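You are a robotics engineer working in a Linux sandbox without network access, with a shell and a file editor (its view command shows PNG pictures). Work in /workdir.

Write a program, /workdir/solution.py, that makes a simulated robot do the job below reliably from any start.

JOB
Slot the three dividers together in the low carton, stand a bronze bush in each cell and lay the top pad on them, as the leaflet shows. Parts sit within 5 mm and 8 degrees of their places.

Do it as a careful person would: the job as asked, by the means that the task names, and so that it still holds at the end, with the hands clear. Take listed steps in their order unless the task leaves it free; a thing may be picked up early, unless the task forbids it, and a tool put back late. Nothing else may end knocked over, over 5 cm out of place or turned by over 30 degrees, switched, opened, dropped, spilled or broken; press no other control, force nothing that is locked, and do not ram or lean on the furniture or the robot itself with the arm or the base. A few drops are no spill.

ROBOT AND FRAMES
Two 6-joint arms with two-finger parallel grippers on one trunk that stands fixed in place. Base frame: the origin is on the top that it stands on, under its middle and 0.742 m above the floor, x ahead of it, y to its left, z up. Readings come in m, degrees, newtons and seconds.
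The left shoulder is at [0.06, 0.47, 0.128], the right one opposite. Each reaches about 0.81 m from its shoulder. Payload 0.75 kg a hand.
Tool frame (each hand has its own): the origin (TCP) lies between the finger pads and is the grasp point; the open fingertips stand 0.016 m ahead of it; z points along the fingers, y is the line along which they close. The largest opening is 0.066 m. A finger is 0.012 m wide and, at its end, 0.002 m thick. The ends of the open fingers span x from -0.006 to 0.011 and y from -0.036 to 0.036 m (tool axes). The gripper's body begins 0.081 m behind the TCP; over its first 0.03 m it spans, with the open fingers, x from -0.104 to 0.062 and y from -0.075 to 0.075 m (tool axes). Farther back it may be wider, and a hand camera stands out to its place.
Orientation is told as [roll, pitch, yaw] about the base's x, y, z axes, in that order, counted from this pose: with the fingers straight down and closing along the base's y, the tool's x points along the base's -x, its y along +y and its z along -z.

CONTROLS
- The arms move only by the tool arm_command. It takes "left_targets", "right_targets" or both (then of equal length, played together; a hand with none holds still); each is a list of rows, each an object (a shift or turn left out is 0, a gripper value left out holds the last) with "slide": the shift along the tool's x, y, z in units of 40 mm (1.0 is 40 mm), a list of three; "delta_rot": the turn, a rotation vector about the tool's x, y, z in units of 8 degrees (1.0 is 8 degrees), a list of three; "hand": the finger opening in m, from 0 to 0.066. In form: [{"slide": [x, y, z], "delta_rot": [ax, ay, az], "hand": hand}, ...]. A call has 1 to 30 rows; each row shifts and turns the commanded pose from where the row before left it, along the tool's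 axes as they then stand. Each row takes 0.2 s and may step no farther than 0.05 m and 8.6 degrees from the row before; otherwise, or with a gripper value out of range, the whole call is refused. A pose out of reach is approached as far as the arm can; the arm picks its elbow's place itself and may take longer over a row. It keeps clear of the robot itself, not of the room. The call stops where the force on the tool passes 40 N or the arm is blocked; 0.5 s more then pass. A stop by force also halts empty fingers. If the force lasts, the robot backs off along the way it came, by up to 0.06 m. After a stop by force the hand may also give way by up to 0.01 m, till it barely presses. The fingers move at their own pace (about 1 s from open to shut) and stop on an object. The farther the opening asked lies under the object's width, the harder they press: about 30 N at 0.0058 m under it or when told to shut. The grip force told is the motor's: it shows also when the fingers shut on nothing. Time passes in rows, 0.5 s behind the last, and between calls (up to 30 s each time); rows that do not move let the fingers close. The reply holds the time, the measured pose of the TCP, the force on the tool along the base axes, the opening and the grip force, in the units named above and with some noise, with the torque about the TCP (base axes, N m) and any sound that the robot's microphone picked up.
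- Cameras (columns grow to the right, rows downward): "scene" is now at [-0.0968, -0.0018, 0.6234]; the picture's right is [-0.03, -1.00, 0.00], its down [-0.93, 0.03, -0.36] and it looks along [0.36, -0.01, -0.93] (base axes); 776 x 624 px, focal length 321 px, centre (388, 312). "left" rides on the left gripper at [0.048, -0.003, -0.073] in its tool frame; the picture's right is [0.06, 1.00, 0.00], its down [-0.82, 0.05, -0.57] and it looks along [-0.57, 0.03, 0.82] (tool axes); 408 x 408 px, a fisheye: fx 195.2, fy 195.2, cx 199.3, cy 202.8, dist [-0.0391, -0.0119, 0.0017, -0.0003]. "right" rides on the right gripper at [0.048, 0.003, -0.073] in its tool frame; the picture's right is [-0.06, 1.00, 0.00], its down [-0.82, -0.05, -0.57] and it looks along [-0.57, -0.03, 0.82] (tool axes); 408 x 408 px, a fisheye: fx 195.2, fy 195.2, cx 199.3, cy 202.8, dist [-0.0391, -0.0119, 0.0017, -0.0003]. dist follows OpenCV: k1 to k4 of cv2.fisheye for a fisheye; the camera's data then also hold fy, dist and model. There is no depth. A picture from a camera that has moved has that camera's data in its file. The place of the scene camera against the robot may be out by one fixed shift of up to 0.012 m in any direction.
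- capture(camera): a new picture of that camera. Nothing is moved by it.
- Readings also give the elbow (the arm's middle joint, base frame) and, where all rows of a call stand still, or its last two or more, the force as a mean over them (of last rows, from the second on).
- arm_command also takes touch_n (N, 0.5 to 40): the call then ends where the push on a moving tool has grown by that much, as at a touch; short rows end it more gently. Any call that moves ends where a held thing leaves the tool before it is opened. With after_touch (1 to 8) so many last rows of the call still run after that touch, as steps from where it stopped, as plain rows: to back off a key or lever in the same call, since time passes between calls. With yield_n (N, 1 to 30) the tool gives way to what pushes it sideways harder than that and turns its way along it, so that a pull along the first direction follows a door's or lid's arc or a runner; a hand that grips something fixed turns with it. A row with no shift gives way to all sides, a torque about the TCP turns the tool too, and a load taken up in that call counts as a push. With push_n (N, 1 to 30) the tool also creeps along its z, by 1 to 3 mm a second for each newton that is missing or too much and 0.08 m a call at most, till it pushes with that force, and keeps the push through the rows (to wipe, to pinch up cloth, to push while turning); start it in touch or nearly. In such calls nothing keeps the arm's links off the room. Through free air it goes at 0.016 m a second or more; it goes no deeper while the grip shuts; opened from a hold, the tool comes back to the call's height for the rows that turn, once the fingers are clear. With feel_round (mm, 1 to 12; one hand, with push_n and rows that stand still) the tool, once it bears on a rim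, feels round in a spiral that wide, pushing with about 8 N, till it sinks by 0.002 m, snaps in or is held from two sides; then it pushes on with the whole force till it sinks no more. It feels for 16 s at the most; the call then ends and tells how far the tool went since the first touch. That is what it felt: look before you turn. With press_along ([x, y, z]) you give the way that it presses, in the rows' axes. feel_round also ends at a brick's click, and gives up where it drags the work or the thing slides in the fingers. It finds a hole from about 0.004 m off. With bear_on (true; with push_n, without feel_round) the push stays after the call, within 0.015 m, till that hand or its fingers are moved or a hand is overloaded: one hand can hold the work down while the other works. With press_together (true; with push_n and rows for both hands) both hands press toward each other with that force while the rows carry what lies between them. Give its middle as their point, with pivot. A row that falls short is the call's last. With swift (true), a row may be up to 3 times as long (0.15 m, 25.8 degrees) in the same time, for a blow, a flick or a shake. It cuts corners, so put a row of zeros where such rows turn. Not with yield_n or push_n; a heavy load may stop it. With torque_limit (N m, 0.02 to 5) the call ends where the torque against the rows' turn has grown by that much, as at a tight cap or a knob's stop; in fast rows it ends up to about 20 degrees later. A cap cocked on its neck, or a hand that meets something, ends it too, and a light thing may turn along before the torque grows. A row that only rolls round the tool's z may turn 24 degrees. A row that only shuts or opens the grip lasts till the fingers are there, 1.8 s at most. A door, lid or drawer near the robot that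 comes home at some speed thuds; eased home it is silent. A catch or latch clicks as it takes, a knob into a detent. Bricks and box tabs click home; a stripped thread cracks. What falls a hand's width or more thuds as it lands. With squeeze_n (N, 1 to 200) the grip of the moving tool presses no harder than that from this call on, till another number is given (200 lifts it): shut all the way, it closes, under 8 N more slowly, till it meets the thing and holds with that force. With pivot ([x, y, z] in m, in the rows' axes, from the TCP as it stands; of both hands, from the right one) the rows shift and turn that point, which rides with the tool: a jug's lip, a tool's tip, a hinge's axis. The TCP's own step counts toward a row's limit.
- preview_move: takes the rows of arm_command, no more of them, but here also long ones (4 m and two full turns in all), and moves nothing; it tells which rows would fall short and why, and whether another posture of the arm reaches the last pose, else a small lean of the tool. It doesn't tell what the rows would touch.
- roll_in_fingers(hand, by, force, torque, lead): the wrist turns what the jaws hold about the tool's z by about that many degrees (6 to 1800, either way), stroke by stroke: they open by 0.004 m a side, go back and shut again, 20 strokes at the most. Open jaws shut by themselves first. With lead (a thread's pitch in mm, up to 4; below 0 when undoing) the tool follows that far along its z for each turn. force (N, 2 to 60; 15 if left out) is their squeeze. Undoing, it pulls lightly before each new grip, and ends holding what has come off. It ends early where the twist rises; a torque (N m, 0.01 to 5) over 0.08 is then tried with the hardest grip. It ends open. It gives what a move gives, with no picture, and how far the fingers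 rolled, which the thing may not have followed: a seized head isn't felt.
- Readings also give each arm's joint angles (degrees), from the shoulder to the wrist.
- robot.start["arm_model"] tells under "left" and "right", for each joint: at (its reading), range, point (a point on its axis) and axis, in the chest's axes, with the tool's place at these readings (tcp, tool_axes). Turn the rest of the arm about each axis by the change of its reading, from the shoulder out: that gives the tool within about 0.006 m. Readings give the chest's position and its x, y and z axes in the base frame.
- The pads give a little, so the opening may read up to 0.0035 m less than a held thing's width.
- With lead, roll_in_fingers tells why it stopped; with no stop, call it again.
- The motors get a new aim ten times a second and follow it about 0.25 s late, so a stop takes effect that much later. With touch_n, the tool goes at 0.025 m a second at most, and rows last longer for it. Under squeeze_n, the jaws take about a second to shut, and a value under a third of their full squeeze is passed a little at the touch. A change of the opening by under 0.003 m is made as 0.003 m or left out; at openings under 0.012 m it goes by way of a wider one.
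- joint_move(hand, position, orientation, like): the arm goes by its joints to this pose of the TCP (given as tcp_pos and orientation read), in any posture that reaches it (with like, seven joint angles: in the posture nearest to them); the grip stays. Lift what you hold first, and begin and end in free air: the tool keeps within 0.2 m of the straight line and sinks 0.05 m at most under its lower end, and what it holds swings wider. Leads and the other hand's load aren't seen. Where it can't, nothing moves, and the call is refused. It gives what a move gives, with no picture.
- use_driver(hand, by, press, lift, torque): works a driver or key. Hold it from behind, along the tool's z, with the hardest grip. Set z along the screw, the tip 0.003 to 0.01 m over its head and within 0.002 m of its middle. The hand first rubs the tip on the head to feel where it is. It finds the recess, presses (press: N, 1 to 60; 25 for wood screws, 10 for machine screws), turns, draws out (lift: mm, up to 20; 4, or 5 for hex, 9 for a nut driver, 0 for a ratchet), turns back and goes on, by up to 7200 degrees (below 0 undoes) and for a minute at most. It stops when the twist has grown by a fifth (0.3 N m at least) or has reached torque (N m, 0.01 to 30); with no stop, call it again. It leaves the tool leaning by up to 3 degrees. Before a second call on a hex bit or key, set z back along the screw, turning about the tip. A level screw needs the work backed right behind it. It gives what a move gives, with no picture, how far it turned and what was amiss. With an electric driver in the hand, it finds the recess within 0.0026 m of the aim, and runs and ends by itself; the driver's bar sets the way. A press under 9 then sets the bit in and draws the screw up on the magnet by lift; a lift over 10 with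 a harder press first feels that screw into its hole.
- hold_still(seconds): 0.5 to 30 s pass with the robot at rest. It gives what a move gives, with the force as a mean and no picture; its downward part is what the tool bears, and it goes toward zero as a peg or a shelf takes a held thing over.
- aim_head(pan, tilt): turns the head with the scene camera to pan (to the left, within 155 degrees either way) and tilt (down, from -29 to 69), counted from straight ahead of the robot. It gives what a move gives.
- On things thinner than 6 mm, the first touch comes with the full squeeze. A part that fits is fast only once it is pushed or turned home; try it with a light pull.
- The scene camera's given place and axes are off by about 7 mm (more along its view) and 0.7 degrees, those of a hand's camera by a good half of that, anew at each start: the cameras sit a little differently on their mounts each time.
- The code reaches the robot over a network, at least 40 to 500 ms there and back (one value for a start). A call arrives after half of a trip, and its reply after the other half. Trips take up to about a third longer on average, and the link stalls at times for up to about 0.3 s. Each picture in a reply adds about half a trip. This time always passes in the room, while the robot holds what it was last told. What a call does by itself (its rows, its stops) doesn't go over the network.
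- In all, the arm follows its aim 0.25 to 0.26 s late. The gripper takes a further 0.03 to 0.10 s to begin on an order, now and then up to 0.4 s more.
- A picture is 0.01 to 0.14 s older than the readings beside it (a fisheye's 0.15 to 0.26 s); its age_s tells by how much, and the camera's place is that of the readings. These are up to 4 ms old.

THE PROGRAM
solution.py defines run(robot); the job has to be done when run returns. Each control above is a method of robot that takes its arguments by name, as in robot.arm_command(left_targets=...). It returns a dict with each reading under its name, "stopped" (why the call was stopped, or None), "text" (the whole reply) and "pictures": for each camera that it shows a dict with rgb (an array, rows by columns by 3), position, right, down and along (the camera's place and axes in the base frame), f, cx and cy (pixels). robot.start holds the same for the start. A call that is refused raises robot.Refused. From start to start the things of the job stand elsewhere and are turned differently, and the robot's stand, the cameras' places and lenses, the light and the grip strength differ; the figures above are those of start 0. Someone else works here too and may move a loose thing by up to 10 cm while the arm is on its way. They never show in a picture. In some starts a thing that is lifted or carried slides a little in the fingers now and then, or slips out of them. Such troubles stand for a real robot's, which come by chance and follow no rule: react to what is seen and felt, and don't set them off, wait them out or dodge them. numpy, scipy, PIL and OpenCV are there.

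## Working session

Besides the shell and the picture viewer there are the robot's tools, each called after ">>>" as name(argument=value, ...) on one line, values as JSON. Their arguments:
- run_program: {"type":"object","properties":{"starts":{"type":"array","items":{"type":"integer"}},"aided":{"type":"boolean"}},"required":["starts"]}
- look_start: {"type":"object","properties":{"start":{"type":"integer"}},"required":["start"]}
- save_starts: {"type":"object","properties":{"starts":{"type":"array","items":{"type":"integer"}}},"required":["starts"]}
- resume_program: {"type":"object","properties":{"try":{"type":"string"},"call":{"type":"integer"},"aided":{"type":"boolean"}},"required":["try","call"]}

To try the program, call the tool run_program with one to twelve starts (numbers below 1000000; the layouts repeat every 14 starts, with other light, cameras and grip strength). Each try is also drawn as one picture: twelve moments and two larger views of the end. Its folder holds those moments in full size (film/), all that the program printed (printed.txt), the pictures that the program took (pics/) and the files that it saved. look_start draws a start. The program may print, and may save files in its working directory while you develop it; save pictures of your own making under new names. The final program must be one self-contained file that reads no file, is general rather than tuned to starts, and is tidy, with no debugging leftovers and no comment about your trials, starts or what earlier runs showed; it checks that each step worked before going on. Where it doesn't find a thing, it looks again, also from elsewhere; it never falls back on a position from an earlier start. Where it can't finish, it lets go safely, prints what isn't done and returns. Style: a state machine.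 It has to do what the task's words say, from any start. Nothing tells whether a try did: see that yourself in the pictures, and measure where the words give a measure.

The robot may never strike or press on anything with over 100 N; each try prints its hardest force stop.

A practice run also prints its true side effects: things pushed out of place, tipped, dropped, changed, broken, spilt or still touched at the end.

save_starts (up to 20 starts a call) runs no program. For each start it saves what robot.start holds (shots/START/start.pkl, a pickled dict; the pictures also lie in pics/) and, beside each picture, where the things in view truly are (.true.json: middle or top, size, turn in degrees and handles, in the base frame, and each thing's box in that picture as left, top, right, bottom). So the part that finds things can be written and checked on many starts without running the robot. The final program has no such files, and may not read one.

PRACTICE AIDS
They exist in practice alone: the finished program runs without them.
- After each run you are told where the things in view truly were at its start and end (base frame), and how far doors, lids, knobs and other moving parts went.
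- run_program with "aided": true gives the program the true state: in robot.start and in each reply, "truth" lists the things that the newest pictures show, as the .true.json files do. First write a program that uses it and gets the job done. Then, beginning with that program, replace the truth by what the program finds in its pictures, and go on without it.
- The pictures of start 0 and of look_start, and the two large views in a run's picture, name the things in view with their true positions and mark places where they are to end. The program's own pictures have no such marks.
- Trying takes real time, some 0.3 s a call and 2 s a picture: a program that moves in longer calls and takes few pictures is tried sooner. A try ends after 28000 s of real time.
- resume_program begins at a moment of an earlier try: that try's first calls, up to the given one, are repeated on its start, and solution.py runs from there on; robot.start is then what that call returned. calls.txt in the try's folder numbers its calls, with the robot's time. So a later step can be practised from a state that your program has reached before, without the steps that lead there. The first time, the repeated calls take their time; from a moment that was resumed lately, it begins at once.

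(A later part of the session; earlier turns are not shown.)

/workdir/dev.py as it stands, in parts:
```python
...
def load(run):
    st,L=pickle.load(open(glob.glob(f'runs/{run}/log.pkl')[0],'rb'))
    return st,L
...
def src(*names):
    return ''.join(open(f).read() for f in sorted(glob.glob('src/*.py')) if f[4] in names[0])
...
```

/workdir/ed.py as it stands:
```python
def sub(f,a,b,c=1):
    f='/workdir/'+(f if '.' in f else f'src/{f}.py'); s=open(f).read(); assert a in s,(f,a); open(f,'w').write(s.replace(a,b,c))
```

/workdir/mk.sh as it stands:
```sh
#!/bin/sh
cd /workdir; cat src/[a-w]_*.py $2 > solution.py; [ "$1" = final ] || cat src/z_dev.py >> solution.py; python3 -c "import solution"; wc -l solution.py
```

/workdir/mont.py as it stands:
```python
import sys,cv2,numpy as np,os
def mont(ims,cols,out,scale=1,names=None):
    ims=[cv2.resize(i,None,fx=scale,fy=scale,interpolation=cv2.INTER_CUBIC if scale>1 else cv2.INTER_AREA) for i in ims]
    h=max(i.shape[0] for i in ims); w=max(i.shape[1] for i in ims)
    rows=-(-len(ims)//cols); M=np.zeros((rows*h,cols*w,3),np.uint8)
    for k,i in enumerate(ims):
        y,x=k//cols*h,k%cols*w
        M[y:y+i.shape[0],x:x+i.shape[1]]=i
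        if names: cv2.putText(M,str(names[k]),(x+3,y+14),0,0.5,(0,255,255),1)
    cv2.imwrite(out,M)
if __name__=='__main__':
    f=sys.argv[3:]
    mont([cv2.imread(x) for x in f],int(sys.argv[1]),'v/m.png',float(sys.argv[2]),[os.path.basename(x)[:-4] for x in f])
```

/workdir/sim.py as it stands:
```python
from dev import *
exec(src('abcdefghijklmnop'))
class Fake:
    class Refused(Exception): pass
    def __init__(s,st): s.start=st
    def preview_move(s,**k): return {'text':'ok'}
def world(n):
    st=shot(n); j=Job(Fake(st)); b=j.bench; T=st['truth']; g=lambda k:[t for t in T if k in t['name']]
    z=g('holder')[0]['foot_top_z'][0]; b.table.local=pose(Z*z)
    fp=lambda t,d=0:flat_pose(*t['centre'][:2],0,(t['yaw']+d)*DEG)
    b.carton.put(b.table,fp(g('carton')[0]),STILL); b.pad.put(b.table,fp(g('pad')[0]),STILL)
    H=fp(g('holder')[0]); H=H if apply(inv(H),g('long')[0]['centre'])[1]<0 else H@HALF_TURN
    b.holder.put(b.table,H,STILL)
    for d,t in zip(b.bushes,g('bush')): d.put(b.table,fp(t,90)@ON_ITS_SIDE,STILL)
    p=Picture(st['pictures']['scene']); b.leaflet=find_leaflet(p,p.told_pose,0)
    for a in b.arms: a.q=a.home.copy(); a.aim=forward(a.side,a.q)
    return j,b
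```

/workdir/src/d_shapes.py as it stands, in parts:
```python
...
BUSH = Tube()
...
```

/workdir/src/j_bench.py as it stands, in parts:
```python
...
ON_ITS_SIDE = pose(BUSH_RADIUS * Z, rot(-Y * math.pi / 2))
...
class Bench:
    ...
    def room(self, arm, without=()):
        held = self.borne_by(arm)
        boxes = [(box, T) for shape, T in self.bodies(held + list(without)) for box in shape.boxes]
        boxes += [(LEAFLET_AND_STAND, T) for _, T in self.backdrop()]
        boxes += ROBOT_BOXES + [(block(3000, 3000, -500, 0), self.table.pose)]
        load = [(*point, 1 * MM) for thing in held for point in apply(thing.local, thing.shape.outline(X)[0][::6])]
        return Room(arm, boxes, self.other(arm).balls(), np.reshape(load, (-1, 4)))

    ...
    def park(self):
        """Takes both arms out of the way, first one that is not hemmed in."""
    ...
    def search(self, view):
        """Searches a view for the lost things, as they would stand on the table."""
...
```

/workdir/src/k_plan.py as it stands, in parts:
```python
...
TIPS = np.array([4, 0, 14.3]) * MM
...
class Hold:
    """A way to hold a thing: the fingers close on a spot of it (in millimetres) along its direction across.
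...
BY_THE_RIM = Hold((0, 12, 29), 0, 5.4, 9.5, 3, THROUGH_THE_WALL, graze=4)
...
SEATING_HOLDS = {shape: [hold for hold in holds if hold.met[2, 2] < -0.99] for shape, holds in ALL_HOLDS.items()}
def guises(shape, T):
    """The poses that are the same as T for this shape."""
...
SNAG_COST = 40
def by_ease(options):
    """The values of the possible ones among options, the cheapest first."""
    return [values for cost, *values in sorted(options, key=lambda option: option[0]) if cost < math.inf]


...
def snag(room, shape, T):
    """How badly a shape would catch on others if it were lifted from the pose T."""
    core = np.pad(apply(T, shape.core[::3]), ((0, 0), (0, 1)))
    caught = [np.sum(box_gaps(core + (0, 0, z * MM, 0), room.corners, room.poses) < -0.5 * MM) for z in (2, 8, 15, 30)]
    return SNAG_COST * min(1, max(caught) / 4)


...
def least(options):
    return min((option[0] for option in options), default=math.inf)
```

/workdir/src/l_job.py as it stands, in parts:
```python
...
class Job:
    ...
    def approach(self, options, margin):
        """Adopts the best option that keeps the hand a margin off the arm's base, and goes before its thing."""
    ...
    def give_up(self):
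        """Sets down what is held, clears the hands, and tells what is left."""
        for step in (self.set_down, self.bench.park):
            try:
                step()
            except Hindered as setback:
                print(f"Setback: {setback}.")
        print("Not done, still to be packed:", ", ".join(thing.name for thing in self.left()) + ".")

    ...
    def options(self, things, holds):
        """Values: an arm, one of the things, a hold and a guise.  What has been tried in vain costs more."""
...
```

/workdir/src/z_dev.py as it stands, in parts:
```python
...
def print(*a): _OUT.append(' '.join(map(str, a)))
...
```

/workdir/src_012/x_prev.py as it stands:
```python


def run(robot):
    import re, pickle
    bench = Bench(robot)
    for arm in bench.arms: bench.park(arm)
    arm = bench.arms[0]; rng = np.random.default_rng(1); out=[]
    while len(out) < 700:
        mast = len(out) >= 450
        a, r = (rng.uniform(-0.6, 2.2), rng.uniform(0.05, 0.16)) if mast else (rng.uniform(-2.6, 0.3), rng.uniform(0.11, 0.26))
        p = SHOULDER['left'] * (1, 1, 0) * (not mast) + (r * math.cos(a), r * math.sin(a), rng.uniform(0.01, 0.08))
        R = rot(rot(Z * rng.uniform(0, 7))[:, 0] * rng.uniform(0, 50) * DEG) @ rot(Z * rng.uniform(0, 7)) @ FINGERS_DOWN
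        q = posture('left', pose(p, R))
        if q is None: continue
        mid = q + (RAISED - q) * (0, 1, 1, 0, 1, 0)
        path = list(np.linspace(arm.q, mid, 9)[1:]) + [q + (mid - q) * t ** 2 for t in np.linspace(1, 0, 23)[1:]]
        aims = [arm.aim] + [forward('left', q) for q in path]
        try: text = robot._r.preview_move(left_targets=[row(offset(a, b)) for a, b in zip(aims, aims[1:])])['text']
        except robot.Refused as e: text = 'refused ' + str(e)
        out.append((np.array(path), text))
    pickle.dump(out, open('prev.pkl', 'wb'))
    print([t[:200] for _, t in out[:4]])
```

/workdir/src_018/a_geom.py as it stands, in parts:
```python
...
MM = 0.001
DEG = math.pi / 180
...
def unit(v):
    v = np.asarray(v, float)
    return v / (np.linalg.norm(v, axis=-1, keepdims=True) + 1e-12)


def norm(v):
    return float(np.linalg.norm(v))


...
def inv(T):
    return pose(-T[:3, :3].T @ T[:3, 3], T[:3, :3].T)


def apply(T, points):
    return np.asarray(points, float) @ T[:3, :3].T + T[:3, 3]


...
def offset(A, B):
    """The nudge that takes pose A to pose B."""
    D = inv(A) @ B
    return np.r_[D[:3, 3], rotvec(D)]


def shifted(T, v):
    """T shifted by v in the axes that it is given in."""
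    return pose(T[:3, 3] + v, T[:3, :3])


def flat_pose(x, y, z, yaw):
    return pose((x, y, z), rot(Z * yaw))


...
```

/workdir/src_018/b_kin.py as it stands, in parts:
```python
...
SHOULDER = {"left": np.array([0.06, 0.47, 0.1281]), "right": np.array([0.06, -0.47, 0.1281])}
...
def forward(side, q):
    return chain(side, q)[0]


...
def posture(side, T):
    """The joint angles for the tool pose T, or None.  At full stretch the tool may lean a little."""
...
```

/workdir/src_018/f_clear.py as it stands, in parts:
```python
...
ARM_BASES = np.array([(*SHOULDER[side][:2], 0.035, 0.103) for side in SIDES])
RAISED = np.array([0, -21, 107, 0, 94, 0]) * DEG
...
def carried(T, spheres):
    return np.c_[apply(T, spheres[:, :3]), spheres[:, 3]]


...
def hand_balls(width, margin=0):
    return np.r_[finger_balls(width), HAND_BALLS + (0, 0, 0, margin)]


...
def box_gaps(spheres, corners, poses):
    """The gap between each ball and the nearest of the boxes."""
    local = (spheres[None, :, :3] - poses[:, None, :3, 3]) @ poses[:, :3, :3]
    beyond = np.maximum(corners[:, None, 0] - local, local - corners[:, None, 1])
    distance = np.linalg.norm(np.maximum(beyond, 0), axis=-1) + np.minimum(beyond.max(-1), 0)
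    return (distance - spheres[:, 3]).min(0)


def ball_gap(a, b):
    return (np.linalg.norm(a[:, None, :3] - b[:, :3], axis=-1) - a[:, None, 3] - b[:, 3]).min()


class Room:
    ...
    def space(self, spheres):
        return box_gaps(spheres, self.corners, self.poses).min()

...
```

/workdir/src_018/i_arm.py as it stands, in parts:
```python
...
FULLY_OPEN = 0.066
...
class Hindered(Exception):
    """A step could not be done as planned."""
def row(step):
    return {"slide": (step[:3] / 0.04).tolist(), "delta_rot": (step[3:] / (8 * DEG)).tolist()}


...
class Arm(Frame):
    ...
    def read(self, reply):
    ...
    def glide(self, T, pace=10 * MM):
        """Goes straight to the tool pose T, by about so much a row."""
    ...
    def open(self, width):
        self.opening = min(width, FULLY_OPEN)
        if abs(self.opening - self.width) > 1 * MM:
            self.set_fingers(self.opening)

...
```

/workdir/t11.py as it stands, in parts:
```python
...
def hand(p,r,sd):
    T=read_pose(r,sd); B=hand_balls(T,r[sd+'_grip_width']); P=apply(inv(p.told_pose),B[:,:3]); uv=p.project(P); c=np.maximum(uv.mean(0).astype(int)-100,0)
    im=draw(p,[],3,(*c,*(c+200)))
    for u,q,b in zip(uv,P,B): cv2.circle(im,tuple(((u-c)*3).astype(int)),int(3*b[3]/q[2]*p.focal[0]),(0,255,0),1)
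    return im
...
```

```bash
cd /workdir && cat src/x_prev.py; grep 'NOTE.*preview' runs/021_start180/dev.txt | sed -n '100p;300p;700p' | cut -c1-420; cat t38.py | head -40
```

```text
def run(robot):
    import re, pickle
    bench = Bench(robot)
    bench.park()
    arm = bench.arms[0]; out=[]
    B = flat_pose(0.138, 0.363, -0.003, (153+90)*DEG) @ ON_ITS_SIDE
    inward = unit((SHOULDER['left'] - B[:3,3]) * (1,1,0))
    fam = [((0,0,s),t,'Y') for s in (-12,0,14,20) for t in (42,47,55,62,75,90,105,120,135)] + [((11,0,0),t,'Z') for t in (55,70,90,110,125)]
    for spot,t,ac in fam:
        h = Hold(spot,t,30,48,0,globals()[ac])
        for gi,g in enumerate(guises(BUSH,B)):
            if gi % 7 in (1,2): continue
            T = g @ inv(h.met)
            qs = [posture('left', shifted(T, inward*d*MM)) for d in range(-30,27,3)]
            if qs[10] is None: continue
            ds = [d for d,q in zip(range(-30,27,3),qs) if q is not None]; qs=[q for q in qs if q is not None]
            q=qs[0]; mid = q + (RAISED - q) * (0, 1, 1, 0, 1, 0)
            path = list(np.linspace(arm.q, mid, 7)[1:]) + list(np.linspace(mid,q,6)[1:-1]) + qs
            aims = [arm.aim] + [forward('left', q) for q in path]
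            try: text = robot._r.preview_move(left_targets=[dict(row(offset(a, b)),hand=0.045) for a, b in zip(aims, aims[1:])])['text']
            except robot.Refused as e: text = 'refused ' + str(e)
            out.append((spot,t,ac,gi,ds,np.array(path), text))
    pickle.dump(out, open('prev.pkl', 'wb'))
   NOTE 930 preview_move left hand would fall short: row 18, 19 (row 18: the arm would meet the robot's body; short by 0.004 m and 0.0 degrees; no clear posture reaches the last pose from here; it does with the tool turned by [6.0, 11.0, 8.0] degrees about the base axes)
   NOTE 1130 preview_move left hand would fall short: row 17, 18, 19, 20, 21 (row 17: the arm would meet the robot's body; short by 0.004 m and 1.0 degrees; no clear posture reaches the last pose from here; it does with the tool turned by [-14.0, 22.0, 14.0] degrees about the base axes)
   NOTE 1559 preview_move left hand would fall short: row 17, 18, 19, 20 (row 17: the arm would meet the robot's body; short by 0.005 m and 2.0 degrees; no clear posture reaches the last pose from here; it does with the tool turned by [11.0, -4.0, -9.0] degrees about the base axes)
from sim import *
import time
print([len(v) for v in SEATING_HOLDS.values()])
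for n in (1,2,3,5,6,8,9,11,13):
    j,b=world(n)
    P=[t.local[:3,3]*(1,1,0) for t in b.borne_by(b.table)]; j.spots=[(p+q)/2 for p,q in itertools.combinations_with_replacement(P,2)]
    for d,s in zip(b.dividers,SEATS[LONG_DIVIDER]+SEATS[SHORT_DIVIDER]): d.put(b.carton,shifted(s,.4*MM*Z),STILL)
    for s in SEATS[BUSH]:
        t0=time.time(); O=by_ease(j.options([t for t in b.bushes if t.parent is b.table],USUAL_HOLDS)); t1=time.time()
        if not O: print('none'); break
        arm,thing,hold,guise=O[0]
        T=shifted(thing.pose@guise@inv(hold.met),Z*.075); arm.q=arm.joints_for(T); p=thing.pose[:3,3]; thing.put(arm,hold.local,STILL); arm.opening=hold.opening; j.arm,j.thing=arm,thing
        W=list(itertools.islice(j.resting_places(),16)); t2=time.time(); thing.put(b.table,W[0],STILL); arm.q=arm.home
        O=sorted(j.options([thing],USUAL_HOLDS),key=lambda o:o[0]); thing.put(b.carton,s,STILL)
        rt=[least(j.options([t],SEATING_HOLDS)) for t in (thing,b.dividers[1])]
        print(n,f'{t1-t0:.1f}s {t2-t1:.1f}s',arm.side,p[:2],W[0][:3,3],sum(w[2,3]>.02 for w in W),O[0][1].side,round(O[0][0],1),np.round(rt,1))
```

```bash
cd /workdir && ls runs/*/prev.pkl; cat > t41.py <<'EOF'
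from dev import *
import re,sys
exec(src('ab'))
out=pickle.load(open(sorted(glob.glob('runs/*/prev.pkl'))[-1],'rb'))
T={}
for spot,t,ac,gi,ds,path,text in out:
    m=re.search(r'fall short: row (\d+)',text); n=len(path)-len(ds)
    v=99 if not m else (-99 if int(m[1])<=n else ds[int(m[1])-1-n])
    T.setdefault((ac,spot,t),{})[gi]=v
for k,v in T.items():
    if max(v.values())>-5: print(k,v)
EOF
python3 t41.py
```

```text
runs/008_start0/prev.pkl
runs/014_start124/prev.pkl
('Y', (0, 0, -12), 105) {0: -12, 3: -27, 4: 3, 5: -30, 6: 6, 7: -30, 10: -30, 11: -30, 12: -30}
('Y', (0, 0, -12), 120) {0: 0, 3: -12, 4: 6, 5: -15, 6: 6, 7: -30, 10: -30, 11: -30, 12: -30, 13: -30}
('Y', (0, 0, -12), 135) {0: 9, 3: 0, 4: 9, 5: -3, 6: 6, 7: -30, 10: -30, 11: -30, 12: -30, 13: -30}
('Y', (0, 0, 0), 120) {0: -9, 3: -18, 4: -6, 5: -24, 6: -3, 7: -30, 10: -30, 11: -30, 12: -30, 13: -30}
('Y', (0, 0, 0), 135) {0: -3, 3: -9, 4: -3, 5: -12, 6: -3, 7: -30, 10: -30, 11: -30, 12: -30, 13: -30}
('Y', (0, 0, 14), 42) {0: -30, 3: -99, 4: -30, 5: -99, 6: -30, 7: 9, 10: 9, 11: 0, 12: 9, 13: -3}
('Y', (0, 0, 14), 47) {0: -30, 4: -30, 5: -99, 6: -30, 7: 6, 10: 9, 11: -6, 12: 6, 13: -9}
('Y', (0, 0, 14), 55) {0: -30, 4: -30, 5: -99, 6: -30, 7: 0, 10: 6, 12: 6, 13: -15}
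('Y', (0, 0, 14), 62) {0: -30, 3: -30, 4: -30, 6: -30, 7: -3, 10: 3, 12: 6, 13: -21}
('Y', (0, 0, 14), 75) {0: -30, 3: -30, 4: -30, 6: -30, 7: -18, 10: -3, 12: 3, 13: -30}
('Y', (0, 0, 20), 42) {0: -30, 3: -99, 4: -30, 5: -99, 6: -30, 7: 12, 10: 15, 11: 3, 12: 15, 13: 0}
('Y', (0, 0, 20), 47) {0: -30, 4: -30, 5: -99, 6: -30, 7: 9, 10: 15, 11: 0, 12: 15, 13: -3}
('Y', (0, 0, 20), 55) {0: -30, 4: -30, 5: -99, 6: -30, 7: 3, 10: 12, 12: 15, 13: -12}
('Y', (0, 0, 20), 62) {0: -30, 3: -30, 4: -30, 6: -30, 7: 0, 10: 12, 12: 12, 13: -18}
('Y', (0, 0, 20), 75) {0: -30, 3: -30, 4: -30, 6: -30, 7: -9, 10: 3, 12: 9, 13: -30}
('Z', (11, 0, 0), 55) {0: -30, 3: -99, 4: -30, 6: -21, 7: 0, 11: -12, 13: -24}
('Z', (11, 0, 0), 70) {0: -30, 3: -30, 4: -21, 5: -30, 6: -3, 7: -3, 10: 6, 11: -30, 12: 99, 13: -30}
('Z', (11, 0, 0), 90) {0: -21, 3: -30, 4: 3, 5: -30, 6: 9, 7: -30, 10: -3, 11: -30, 12: 3, 13: -30}
('Z', (11, 0, 0), 110) {0: 3, 3: -21, 4: 9, 5: -30, 6: 12, 7: -30, 10: -27, 11: -30, 12: -18, 13: -30}
('Z', (11, 0, 0), 125) {0: 3, 3: -3, 4: 12, 5: -15, 6: 15, 7: -30, 10: -30, 11: -99, 12: -30, 13: -99}
```

```bash
cd /workdir && cat > t42.py <<'EOF'
from dev import *
import re,sys
exec(src('abcdef'))
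from scipy.optimize import least_squares
out=pickle.load(open(sorted(glob.glob('runs/*/prev.pkl'))[-1],'rb'))
D=[]
for spot,t,ac,gi,ds,path,text in out:
    m=re.search(r'fall short: row (\d+)',text); n=len(path)-len(ds)
    if m and int(m[1])>n+1 and 'body' in text:
        k=int(m[1])-1; D.append(forward('left',(path[k]+path[k-1])/2))
D=np.array(D); print(len(D)); B=SHOULDER['left']*(1,1,0)
A=[]
for T in D:
    p=T[:3,3]-B; u=unit(p*(1,1,0)); A.append([norm(p[:2])/MM,p[2]/MM,*(u@T[:3,:3])])
A=np.array(A); A=A[np.argsort(A[:,0])]; print(A[::3])
EOF
python3 t42.py
```

```text
165
[[131.73  22.51  -0.44  -0.41  -0.8 ]
 [133.27  24.38  -0.55  -0.41  -0.73]
 [133.82  20.66   0.37  -0.83  -0.41]
 [134.29  24.91  -0.63  -0.41  -0.66]
 [135.34  32.26   0.73   0.45  -0.51]
 [135.53  26.7   -0.72  -0.42  -0.56]
 [135.83  20.43   0.32  -0.75  -0.58]
 [136.15  32.36   0.84   0.46  -0.3 ]
 [136.79  20.94   0.42  -0.81  -0.4 ]
 [137.59  20.31   0.43  -0.75  -0.5 ]
 [138.56  20.43   0.29  -0.77  -0.58]
 [139.33  17.1   -0.35   0.79  -0.5 ]
 [139.68  20.04   0.14  -0.76  -0.64]
 [139.91  16.82  -0.3    0.75  -0.59]
 [140.53  20.24   0.56  -0.79  -0.24]
 [141.6   20.66   0.32  -0.88  -0.35]
 [141.87  18.83  -0.46   0.8   -0.39]
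 [142.34  14.86  -0.08   0.78  -0.62]
 [142.62  16.82  -0.23   0.78  -0.58]
 [143.19  20.81   0.21  -0.85  -0.49]
 [143.73  15.03  -0.58   0.78  -0.22]
 [143.96  20.24   0.11  -0.84  -0.53]
 [144.26  20.32   0.14  -0.8   -0.58]
 [144.95  19.78   0.02  -0.8   -0.6 ]
 [145.37  20.8    0.42  -0.82  -0.39]
 [145.62  29.93  -0.9   -0.43  -0.09]
 [146.27  15.03  -0.54   0.82  -0.17]
 [146.64  21.26   0.38  -0.89  -0.26]
 [147.01  20.31   0.25  -0.84  -0.49]
 [147.54  15.03  -0.1    0.86  -0.5 ]
 [147.7   18.83  -0.39   0.83  -0.39]
 [147.86  20.43   0.14  -0.83  -0.54]
 [148.01  20.04   0.65  -0.75  -0.11]
 [148.31  16.82  -0.16   0.82  -0.55]
 [148.48  14.86   0.01   0.83  -0.56]
 [148.91  14.86  -0.62   0.78  -0.09]
 [149.29  15.03  -0.48   0.87  -0.08]
 [150.19  15.18  -0.28   0.92  -0.28]
 [151.    19.64   0.53  -0.76  -0.37]
 [151.28  17.1   -0.19   0.88  -0.44]
 [151.9   14.86  -0.57   0.82   0.  ]
 [153.16  20.32   0.66  -0.76  -0.01]
 [153.48  21.26   0.33  -0.92  -0.23]
 [153.52  20.32   0.67  -0.74  -0.03]
 [154.17  18.83  -0.29   0.88  -0.37]
 [154.82  19.64   0.36  -0.84  -0.41]
 [155.17  17.36  -0.36   0.91  -0.21]
 [156.04  20.09   0.53  -0.81  -0.26]
 [158.05  20.32   0.61  -0.79   0.05]
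 [158.49  31.51  -0.9   -0.44  -0.  ]
 [159.08  20.09  -0.47   0.84  -0.27]
 [161.12  18.45   0.5   -0.82  -0.28]
 [161.51  20.09   0.43  -0.86  -0.28]
 [162.28  20.31  -0.54   0.8   -0.26]
 [167.    20.8   -0.56   0.82  -0.12]]
```

```bash
cd /workdir && cat > src/x_prev2.py <<'EOF'

def run(robot):
    import re, pickle
    bench = Bench(robot)
    bench.park()
    arm = bench.arms[0]
    B = flat_pose(0.138, 0.363, -0.003, (153+90)*DEG) @ ON_ITS_SIDE
    inward = unit((SHOULDER['left'] - B[:3,3]) * (1,1,0))
    def test(spot,t,gis,**k):
        h = Hold(spot,t,30,48,0); res={}
        for gi in gis:
            T = guises(BUSH,B)[gi] @ inv(h.met)
            R=range(-18,39,3)
            qs = [posture('left', shifted(T, inward*d*MM)) for d in R]
            if qs[6] is None: continue
            ds = [d for d,q in zip(R,qs) if q is not None]; qs=[q for q in qs if q is not None]
            q=qs[0]; mid = q + (RAISED - q) * (0, 1, 1, 0, 1, 0)
            path = list(np.linspace(arm.q, mid, 7)[1:]) + list(np.linspace(mid,q,6)[1:-1]) + qs
            aims = [arm.aim] + [forward('left', q) for q in path]
            text = robot._r.preview_move(left_targets=[dict(row(offset(a, b)),**k) for a, b in zip(aims, aims[1:])])['text']
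            m=re.search(r'fall short: row (\d+)',text); n=len(path)-len(ds)
            res[gi]=99 if not m else (-99 if int(m[1])<=n else ds[int(m[1])-1-n])
        _bi.print(round(arm.width,3),k,spot,t,res)
    for k in ({},{'hand':.036}): test((0,0,14),42,(7,8,10,12),**k)
    for t in (0,15,30,42,55): test((0,0,22),t,(7,8,9,10,12))
    arm.open(.036)
    for k in ({},{'hand':.036}): test((0,0,14),42,(7,8,10,12),**k)
    arm.open(.005)
    test((0,0,14),42,(7,8,10,12))
EOF
./mk.sh dev src/x_prev2.py
```

```text
2545 solution.py
```

>>> run_program(starts=[180], aided=true)

```text
start 180: the program ran to its end; ended at 18 s after 47 calls; force stops 0; side effects: none; picture: runs/022_start180/film.png
truly, at the start (base frame, m): long divider middle [0.159, -0.26, 0.03], turned 111.0 degrees; short divider middle [0.122, -0.275, 0.03], turned 111.0 degrees; short divider middle [0.085, -0.289, 0.03], turned 111.0 degrees; bronze bush middle [0.209, -0.128, 0.009], turned 96.0 degrees; bronze bush middle [0.138, 0.363, 0.009], turned 153.0 degrees; bronze bush middle [0.186, 0.129, 0.009], turned -82.0 degrees; bronze bush middle [0.231, -0.059, 0.009], turned 28.0 degrees; bronze bush middle [0.24, 0.046, 0.009], turned 81.0 degrees; bronze bush middle [0.253, 0.126, 0.009], turned -4.0 degrees; top pad middle [0.018, 0.167, 0.007], turned -133.0 degrees; low carton middle [0.116, -0.047, 0.026], turned 92.0 degrees; divider holder middle [0.122, -0.275, 0.006], turned 111.0 degrees
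truly, at the end (base frame, m): long divider middle [0.159, -0.26, 0.03], turned 111.0 degrees; short divider middle [0.122, -0.275, 0.03], turned 111.0 degrees; short divider middle [0.085, -0.289, 0.03], turned 111.0 degrees; bronze bush middle [0.209, -0.128, 0.009], turned 96.0 degrees; bronze bush middle [0.138, 0.363, 0.009], turned 153.0 degrees; bronze bush middle [0.186, 0.129, 0.009], turned -82.0 degrees; bronze bush middle [0.231, -0.059, 0.009], turned 28.0 degrees; bronze bush middle [0.24, 0.046, 0.009], turned 81.0 degrees; bronze bush middle [0.253, 0.126, 0.009], turned -4.0 degrees; top pad middle [0.018, 0.167, 0.007], turned -133.0 degrees; divider holder middle [0.122, -0.275, 0.006], turned 111.0 degrees
0.066 {} (0, 0, 14) 42 {7: 9, 8: 9, 10: 9, 12: 9}
0.066 {'hand': 0.036} (0, 0, 14) 42 {7: 9, 8: 9, 10: 9, 12: 9}
0.066 {} (0, 0, 22) 0 {8: 24, 10: 24, 12: 15}
0.066 {} (0, 0, 22) 15 {7: 99, 8: 24, 10: 21, 12: 15}
0.066 {} (0, 0, 22) 30 {7: 15, 8: 21, 10: 18, 12: 18}
0.066 {} (0, 0, 22) 42 {7: 12, 8: 18, 10: 18, 12: 15}
0.066 {} (0, 0, 22) 55 {7: 6, 8: 12, 10: 15, 12: 15}
0.036 {} (0, 0, 14) 42 {7: 18, 8: 18, 10: 18, 12: 21}
0.036 {'hand': 0.036} (0, 0, 14) 42 {7: 18, 8: 18, 10: 18, 12: 21}
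0.006 {} (0, 0, 14) 42 {7: 27, 8: 27, 10: 30, 12: 33}
cpu 1
```

```bash
cd /workdir && cat >> t42.py <<'EOF'
print('----')
for zc in (0,.02,.035,.05,.08):
    g=np.array([ball_gap(carried(T,hand_balls(.066)),np.array([[*B[:2],zc,.103]])) for T in D])/MM; print(zc,g.mean(),g.std(),np.percentile(g,[0,10,50,90,100]))
def model(x):
    r=[]
    for T in D:
        P=np.vstack([np.linspace(x[0:3],x[3:6],8)*(1,s,1) for s in(1,-1)])*MM
        P=apply(T,P)-B; P[:,2]=np.minimum(P[:,2]-x[6]*MM,0); r.append(np.linalg.norm(P,axis=1).min()/MM-x[7])
    return np.array(r)
x0=np.array([0,38,10,0,45,-60,35,120.])
s=least_squares(lambda x:np.r_[model(x),(x-x0)*.02],x0,loss='soft_l1'); print(s.x,model(s.x).std(),np.percentile(model(s.x),[0,10,50,90,100]))
EOF
python3 t42.py | sed -n '/----/,$p'
```

```text
----
0 9.377642283560611 8.523586425413828 [-5.38  0.13  7.69 22.84 34.61]
0.02 6.441981039093612 7.231368491239802 [-5.97 -1.9   5.2  17.64 27.48]
0.035 5.587850596082163 5.8654039571502485 [-5.37 -1.12  4.77 14.24 22.63]
0.05 5.610399661658541 4.704598922442395 [-4.15 -0.41  5.26 11.75 17.81]
0.08 6.480178150184999 6.65940719475666 [-22.96  -0.49   7.56  12.98  20.18]
[  3.62  19.46 -12.14   0.14  34.76 -54.73  89.87 144.49] 3.4396814708869408 [-9.18 -4.96  0.05  4.13  6.63]
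```

```bash
cd /workdir && cat > e_.py <<'EOF'
from ed import sub
sub('f_clear','0.035, 0.103) for side','0.05, 0.1) for side')
sub('f_clear','''        hand = carried(forward(self.arm.side, q) @ inv(T), np.r_[fingers, body])
        return min(self.space(moving), ball_gap(moving, self.other_arm) - 0.02,
                   ball_gap(hand, ARM_BASES), ball_gap(hand[:-4], links[:-1]))
''','''        hand = self.hand_as_read(q, width)
        return min(self.space(moving), ball_gap(moving, self.other_arm) - 0.02,
                   ball_gap(hand, ARM_BASES), ball_gap(hand[:-4], links[:-1]))

    def hand_as_read(self, q, width):
        """The hand's balls where the robot takes them to be when it keeps clear of itself."""
        return carried(forward(self.arm.side, q), hand_balls(width))
''')
sub('k_plan','''    return (np.mean(10 * MM / np.add(gaps, 2 * MM)) + 4 * DEG / (min(map(joint_room, path)) + 0.5 * DEG)
            + (20 * DEG / min(q[4] for q in path)) ** 2 + (50 * DEG / min(q[2] for q in path)) ** 2)
''','''    narrow = np.mean(10 * MM / np.add(gaps, 2 * MM))
    near_base = max(0, 18 * MM - ball_gap(room.hand_as_read(path[0], width), ARM_BASES)) / (2 * MM)
    near_stop = 4 * DEG / (min(map(joint_room, path)) + 0.5 * DEG)
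    stretched = (20 * DEG / min(q[4] for q in path)) ** 2 + (50 * DEG / min(q[2] for q in path)) ** 2
    return narrow + near_base + near_stop + stretched
''')
sub('k_plan','''    BUSH: [BY_THE_RIM] + [Hold((0, 0, 18), tilt, 30, 40, 1) for tilt in (0, 25, -25, 42)] + [
        hold for tilt in (90, 70, 110, 55, 125) for hold in (
            Hold((0, 0, 0), tilt, 30, 48, abs(tilt - 90) / 60),
            Hold((0, 0, 12), tilt, 30, 39, abs(tilt - 90) / 60 + 0.5),
            Hold((11, 0, 0), tilt, 50, 63, abs(tilt - 90) / 60 + 0.5, Z))],
''','''    BUSH: ([BY_THE_RIM]
           + [Hold((0, 0, z), tilt, 30, 40, z / 3 - 5) for z in (18, 22) for tilt in (0, 25, -25, 42)]
           + [Hold(spot, tilt, width, opening, abs(tilt - 90) / 60 + cost, across) for tilt in (90, 70, 110, 55, 125)
              for spot, width, opening, cost, across in (
                  ((0, 0, 0), 30, 48, 0, Y), ((0, 0, 12), 30, 39, 0.5, Y), ((11, 0, 0), 50, 63, 0.5, Z))]),
''')
sub('k_plan','''def snag(room, shape, T):
    """How badly a shape would catch on others if it were lifted from the pose T."""
    core = np.pad(apply(T, shape.core[::3]), ((0, 0), (0, 1)))
    caught = [np.sum(box_gaps(core + (0, 0, z * MM, 0), room.corners, room.poses) < -0.5 * MM) for z in (2, 8, 15, 30)]
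    return SNAG_COST * min(1, max(caught) / 4)
''','''def snag(room, shape, tool, hold):
    """How badly other things would get between the closing fingers, or in the way of the lifted shape."""
    between = apply(tool, TIPS + np.linspace(-0.5, 0.5, 25)[:, None] * hold.opening * Y)
    core = apply(tool @ hold.local, shape.core[::3])
    caught = max(room.count_inside(core + z * MM * Z) for z in (2, 8, 15, 30))
    return SNAG_COST * min(1, (room.count_inside(between) + caught) / 4)
''')
sub('k_plan','snag(room, shape, tool @ hold.local)','snag(room, shape, tool, hold)')
sub('f_clear','''    def gap(self, q, width''','''    def count_inside(self, points):
        return np.sum(box_gaps(np.pad(points, ((0, 0), (0, 1))), self.corners, self.poses) < -0.5 * MM)

    def gap(self, q, width''')
sub('l_job','''        self.righting = self.approach(self.options(askew, SEATING_HOLDS), 0)
''','''        self.righting = self.approach(unhindered(self.options(askew, SEATING_HOLDS)))
''')
sub('l_job','''        if self.approach([option for option in usual if option[0] < SNAG_COST / 2], 4 * MM):
''','''        if self.approach(unhindered(usual)):
''')
sub('l_job','''        if self.approach(options, 4 * MM) or self.approach(options, 0):
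''','''        if any(self.approach(options, margin * MM, 40 * MM) for margin in (4, 0)):
''')
sub('l_job','''    def approach(self, options, margin):
        """Adopts the best option that keeps the hand a margin off the arm's base, and goes before its thing."""
        for self.arm, self.thing, self.hold, self.guise in by_ease(options)[:50]:
''','''    def approach(self, options, margin=4 * MM, opening=FULLY_OPEN):
        """Adopts the best option that keeps the open hand a margin off the arm's base, and goes before its thing."""
        for self.arm, self.thing, self.hold, self.guise in by_ease(options)[:50]:
            self.arm.open(max(opening, self.hold.opening))
''')
sub('k_plan','''def least(options):
    return min((option[0] for option in options), default=math.inf)
''','')
sub('k_plan','''def effort(room''','''def least(options):
    return min((option[0] for option in options), default=math.inf)


def unhindered(options):
    return [option for option in options if option[0] < SNAG_COST / 2]


def effort(room''')
sub('i_arm','''                return True
            self.glide(T, 5 * MM)
''','''                return True
            if attempt > 2 and norm(miss) > 8 * MM:
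                raise Hindered(f"something is in the way of the {self.side} hand")
            self.glide(T, 5 * MM)
''')
EOF
python3 e_.py; tail -5 src/k_plan.py; grep -h 'settle.*False' runs/01[2-9]*/dev.txt runs/02*/dev.txt | sort | uniq | head -50; cat sim.py
```

```text
            if laying < math.inf and room.space(carried(shifted(tool, 15 * MM * Z), room.load)) > 13 * MM:
                yield rank / 20 + laying + min(cost + effort(taker, U @ inv(hold.local), hold.opening, STAND_OFF * Z)
                                               for cost, taker in takers for U in halves), T


   settle 9 False [ 0.2 -1.4  3. ] 0.6
   settle 9 False [ 0.2 -1.4  4. ] 0.3
   settle 9 False [ 0.5  1.  -6.6] 3.0
   settle 9 False [ 0.8  3.5 -0.4] 3.9
   settle 9 False [ 1.2  3.  15.3] 2.3
   settle 9 False [ 1.3  2.6 -3.4] 3.6
   settle 9 False [ 1.3 -1.1  2.3] 0.6
   settle 9 False [ 1.4 -1.4  2.7] 0.4
   settle 9 False [ 1.6 -1.3  4.3] 0.6
   settle 9 False [ 1.8 -1.3 -0.1] 0.9
   settle 9 False [ 2.1 -1.4  1.3] 0.4
   settle 9 False [ 2.1 -1.4  3.2] 0.6
   settle 9 False [ 2.7 -6.7 10.1] 2.1
   settle 9 False [ 3.  -1.7  3.9] 0.7
   settle 9 False [-0.3  0.5  3.3] 0.4
   settle 9 False [-0.3 -0.9  4.5] 0.4
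   settle 9 False [-0.6  0.9  2.6] 0.4
   settle 9 False [-0.9  2.3 -1.8] 0.5
   settle 9 False [-1.5 -1.2  2.2] 0.3
   settle 9 False [0.  1.5 3.5] 0.6
   settle 9 False [0.2 1.7 3.9] 0.9
   settle 9 False [0.6 1.6 5.1] 0.6
   settle 9 False [1.1 2.  5. ] 0.7
   settle 9 False [1.1 4.  5.5] 4.2
   settle 9 False [2.1 2.2 2.1] 0.6
from dev import *
exec(src('abcdefghijklmnop'))
class Fake:
    class Refused(Exception): pass
    def __init__(s,st): s.start=st
    def preview_move(s,**k): return {'text':'ok'}
def world(n):
    st=shot(n); j=Job(Fake(st)); b=j.bench; T=st['truth']; g=lambda k:[t for t in T if k in t['name']]
    z=g('holder')[0]['foot_top_z'][0]; b.table.local=pose(Z*z)
    fp=lambda t,d=0:flat_pose(*t['centre'][:2],0,(t['yaw']+d)*DEG)
    b.carton.put(b.table,fp(g('carton')[0]),STILL); b.pad.put(b.table,fp(g('pad')[0]),STILL)
    H=fp(g('holder')[0]); H=H if apply(inv(H),g('long')[0]['centre'])[1]<0 else H@HALF_TURN
    b.holder.put(b.table,H,STILL)
    for d,t in zip(b.bushes,g('bush')): d.put(b.table,fp(t,90)@ON_ITS_SIDE,STILL)
    p=Picture(st['pictures']['scene']); b.leaflet=find_leaflet(p,p.told_pose,0)
    for a in b.arms: a.q=a.home.copy(); a.aim=forward(a.side,a.q)
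    return j,b
```

```bash
cd /workdir && cat > e_.py <<'EOF'
from ed import sub
sub('l_job','''        for step in (self.set_down, self.bench.park):
''','''        holding = self.thing is not None and self.thing.parent is self.arm
        for step in [self.lay_aside] * holding + [self.set_down, self.bench.park]:
''')
s=open('src/k_plan.py').read().rstrip('\n')+'\n'; open('src/k_plan.py','w').write(s)
EOF
python3 e_.py; python3 t38.py | head -30; ./mk.sh
```

```text
[7, 6, 4, 1]
1 5.7s 0.9s right [ 0.3 -0.1] [0.27 0.11 0.03] 16 left 3.7 [6.8 2.2]
1 4.7s 1.4s left [0.32 0.02] [0.28 0.12 0.03] 16 left 3.7 [6.8 2.2]
1 4.0s 1.3s left [0.34 0.18] [0.34 0.18 0.03] 16 left 3.6 [6.7 2.2]
1 3.2s 1.4s left [0.25 0.34] [0.17 0.27 0.03] 16 left 3.5 [6.7 inf]
1 2.4s 1.6s left [0.01 0.3 ] [0.11 0.25 0.01] 0 left 15.9 [6.7 inf]
1 2.5s 1.4s left [0.08 0.2 ] [0.1  0.18 0.03] 16 left 3.5 [7.1 inf]
2 5.6s 1.5s left [0.22 0.09] [0.22 0.09 0.03] 16 left 3.6 [6.8 2.1]
2 5.0s 1.8s right [ 0.26 -0.08] [ 0.19 -0.05  0.03] 16 right 4.1 [6.8 2.1]
2 3.0s 1.3s left [0.13 0.28] [0.06 0.2  0.03] 16 left 3.5 [6.7 2.1]
2 2.6s 1.3s left [0.21 0.27] [0.18 0.23 0.03] 16 left 3.5 [6.7 inf]
2 1.9s 1.4s left [0.15 0.18] [0.15 0.18 0.03] 16 left 3.6 [6.7 inf]
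2 1.5s 1.3s left [0.29 0.23] [0.2  0.15 0.03] 16 left 3.6 [7.2 inf]
3 5.2s 1.4s left [0.13 0.27] [0.15 0.17 0.03] 16 left 3.6 [6.8 2.2]
3 4.8s 1.3s left [0.1  0.19] [0.09 0.18 0.03] 16 left 3.6 [6.8 2.2]
3 4.3s 1.6s right [ 0.21 -0.1 ] [0.23 0.08 0.03] 16 left 3.7 [6.7 2.2]
3 3.6s 1.4s right [0.24 0.01] [ 0.22 -0.05  0.03] 16 right 4.2 [6.8 inf]
3 3.1s 1.5s right [0.33 0.11] [0.24 0.01 0.03] 16 left 3.9 [6.7 inf]
none
5 5.1s 1.5s left [0.25 0.14] [0.23 0.13 0.03] 16 left 3.8 [6.8 2.2]
5 4.2s 1.5s left [0.13 0.26] [0.12 0.22 0.03] 16 left 4.0 [7.  2.2]
5 3.6s 1.4s right [0.22 0.05] [ 0.24 -0.01  0.03] 16 left 4.1 [7.  2.2]
5 3.2s 1.7s right [ 0.26 -0.07] [ 0.16 -0.16  0.03] 16 right 3.7 [6.9 inf]
5 1.5s 1.7s left [0.2  0.34] [0.19 0.2  0.03] 16 left 4.0 [ 7. inf]
none
6 6.0s 1.8s left [0.23 0.19] [0.19 0.1  0.03] 16 left 3.8 [6.7 2.2]
6 5.2s 1.7s left [0.2  0.39] [0.16 0.13 0.03] 16 left 4.0 [6.8 2.2]
6 4.7s 1.3s right [0.28 0.08] [ 0.23 -0.06  0.03] 16 right 3.9 [7.  2.2]
6 4.2s 1.5s left [0.19 0.28] [0.16 0.13 0.03] 16 left 3.8 [6.7 inf]
6 3.5s 1.6s left [ 0.26 -0.01] [0.19 0.1  0.03] 16 left 4.1 [6.8 inf]
2535 solution.py
```

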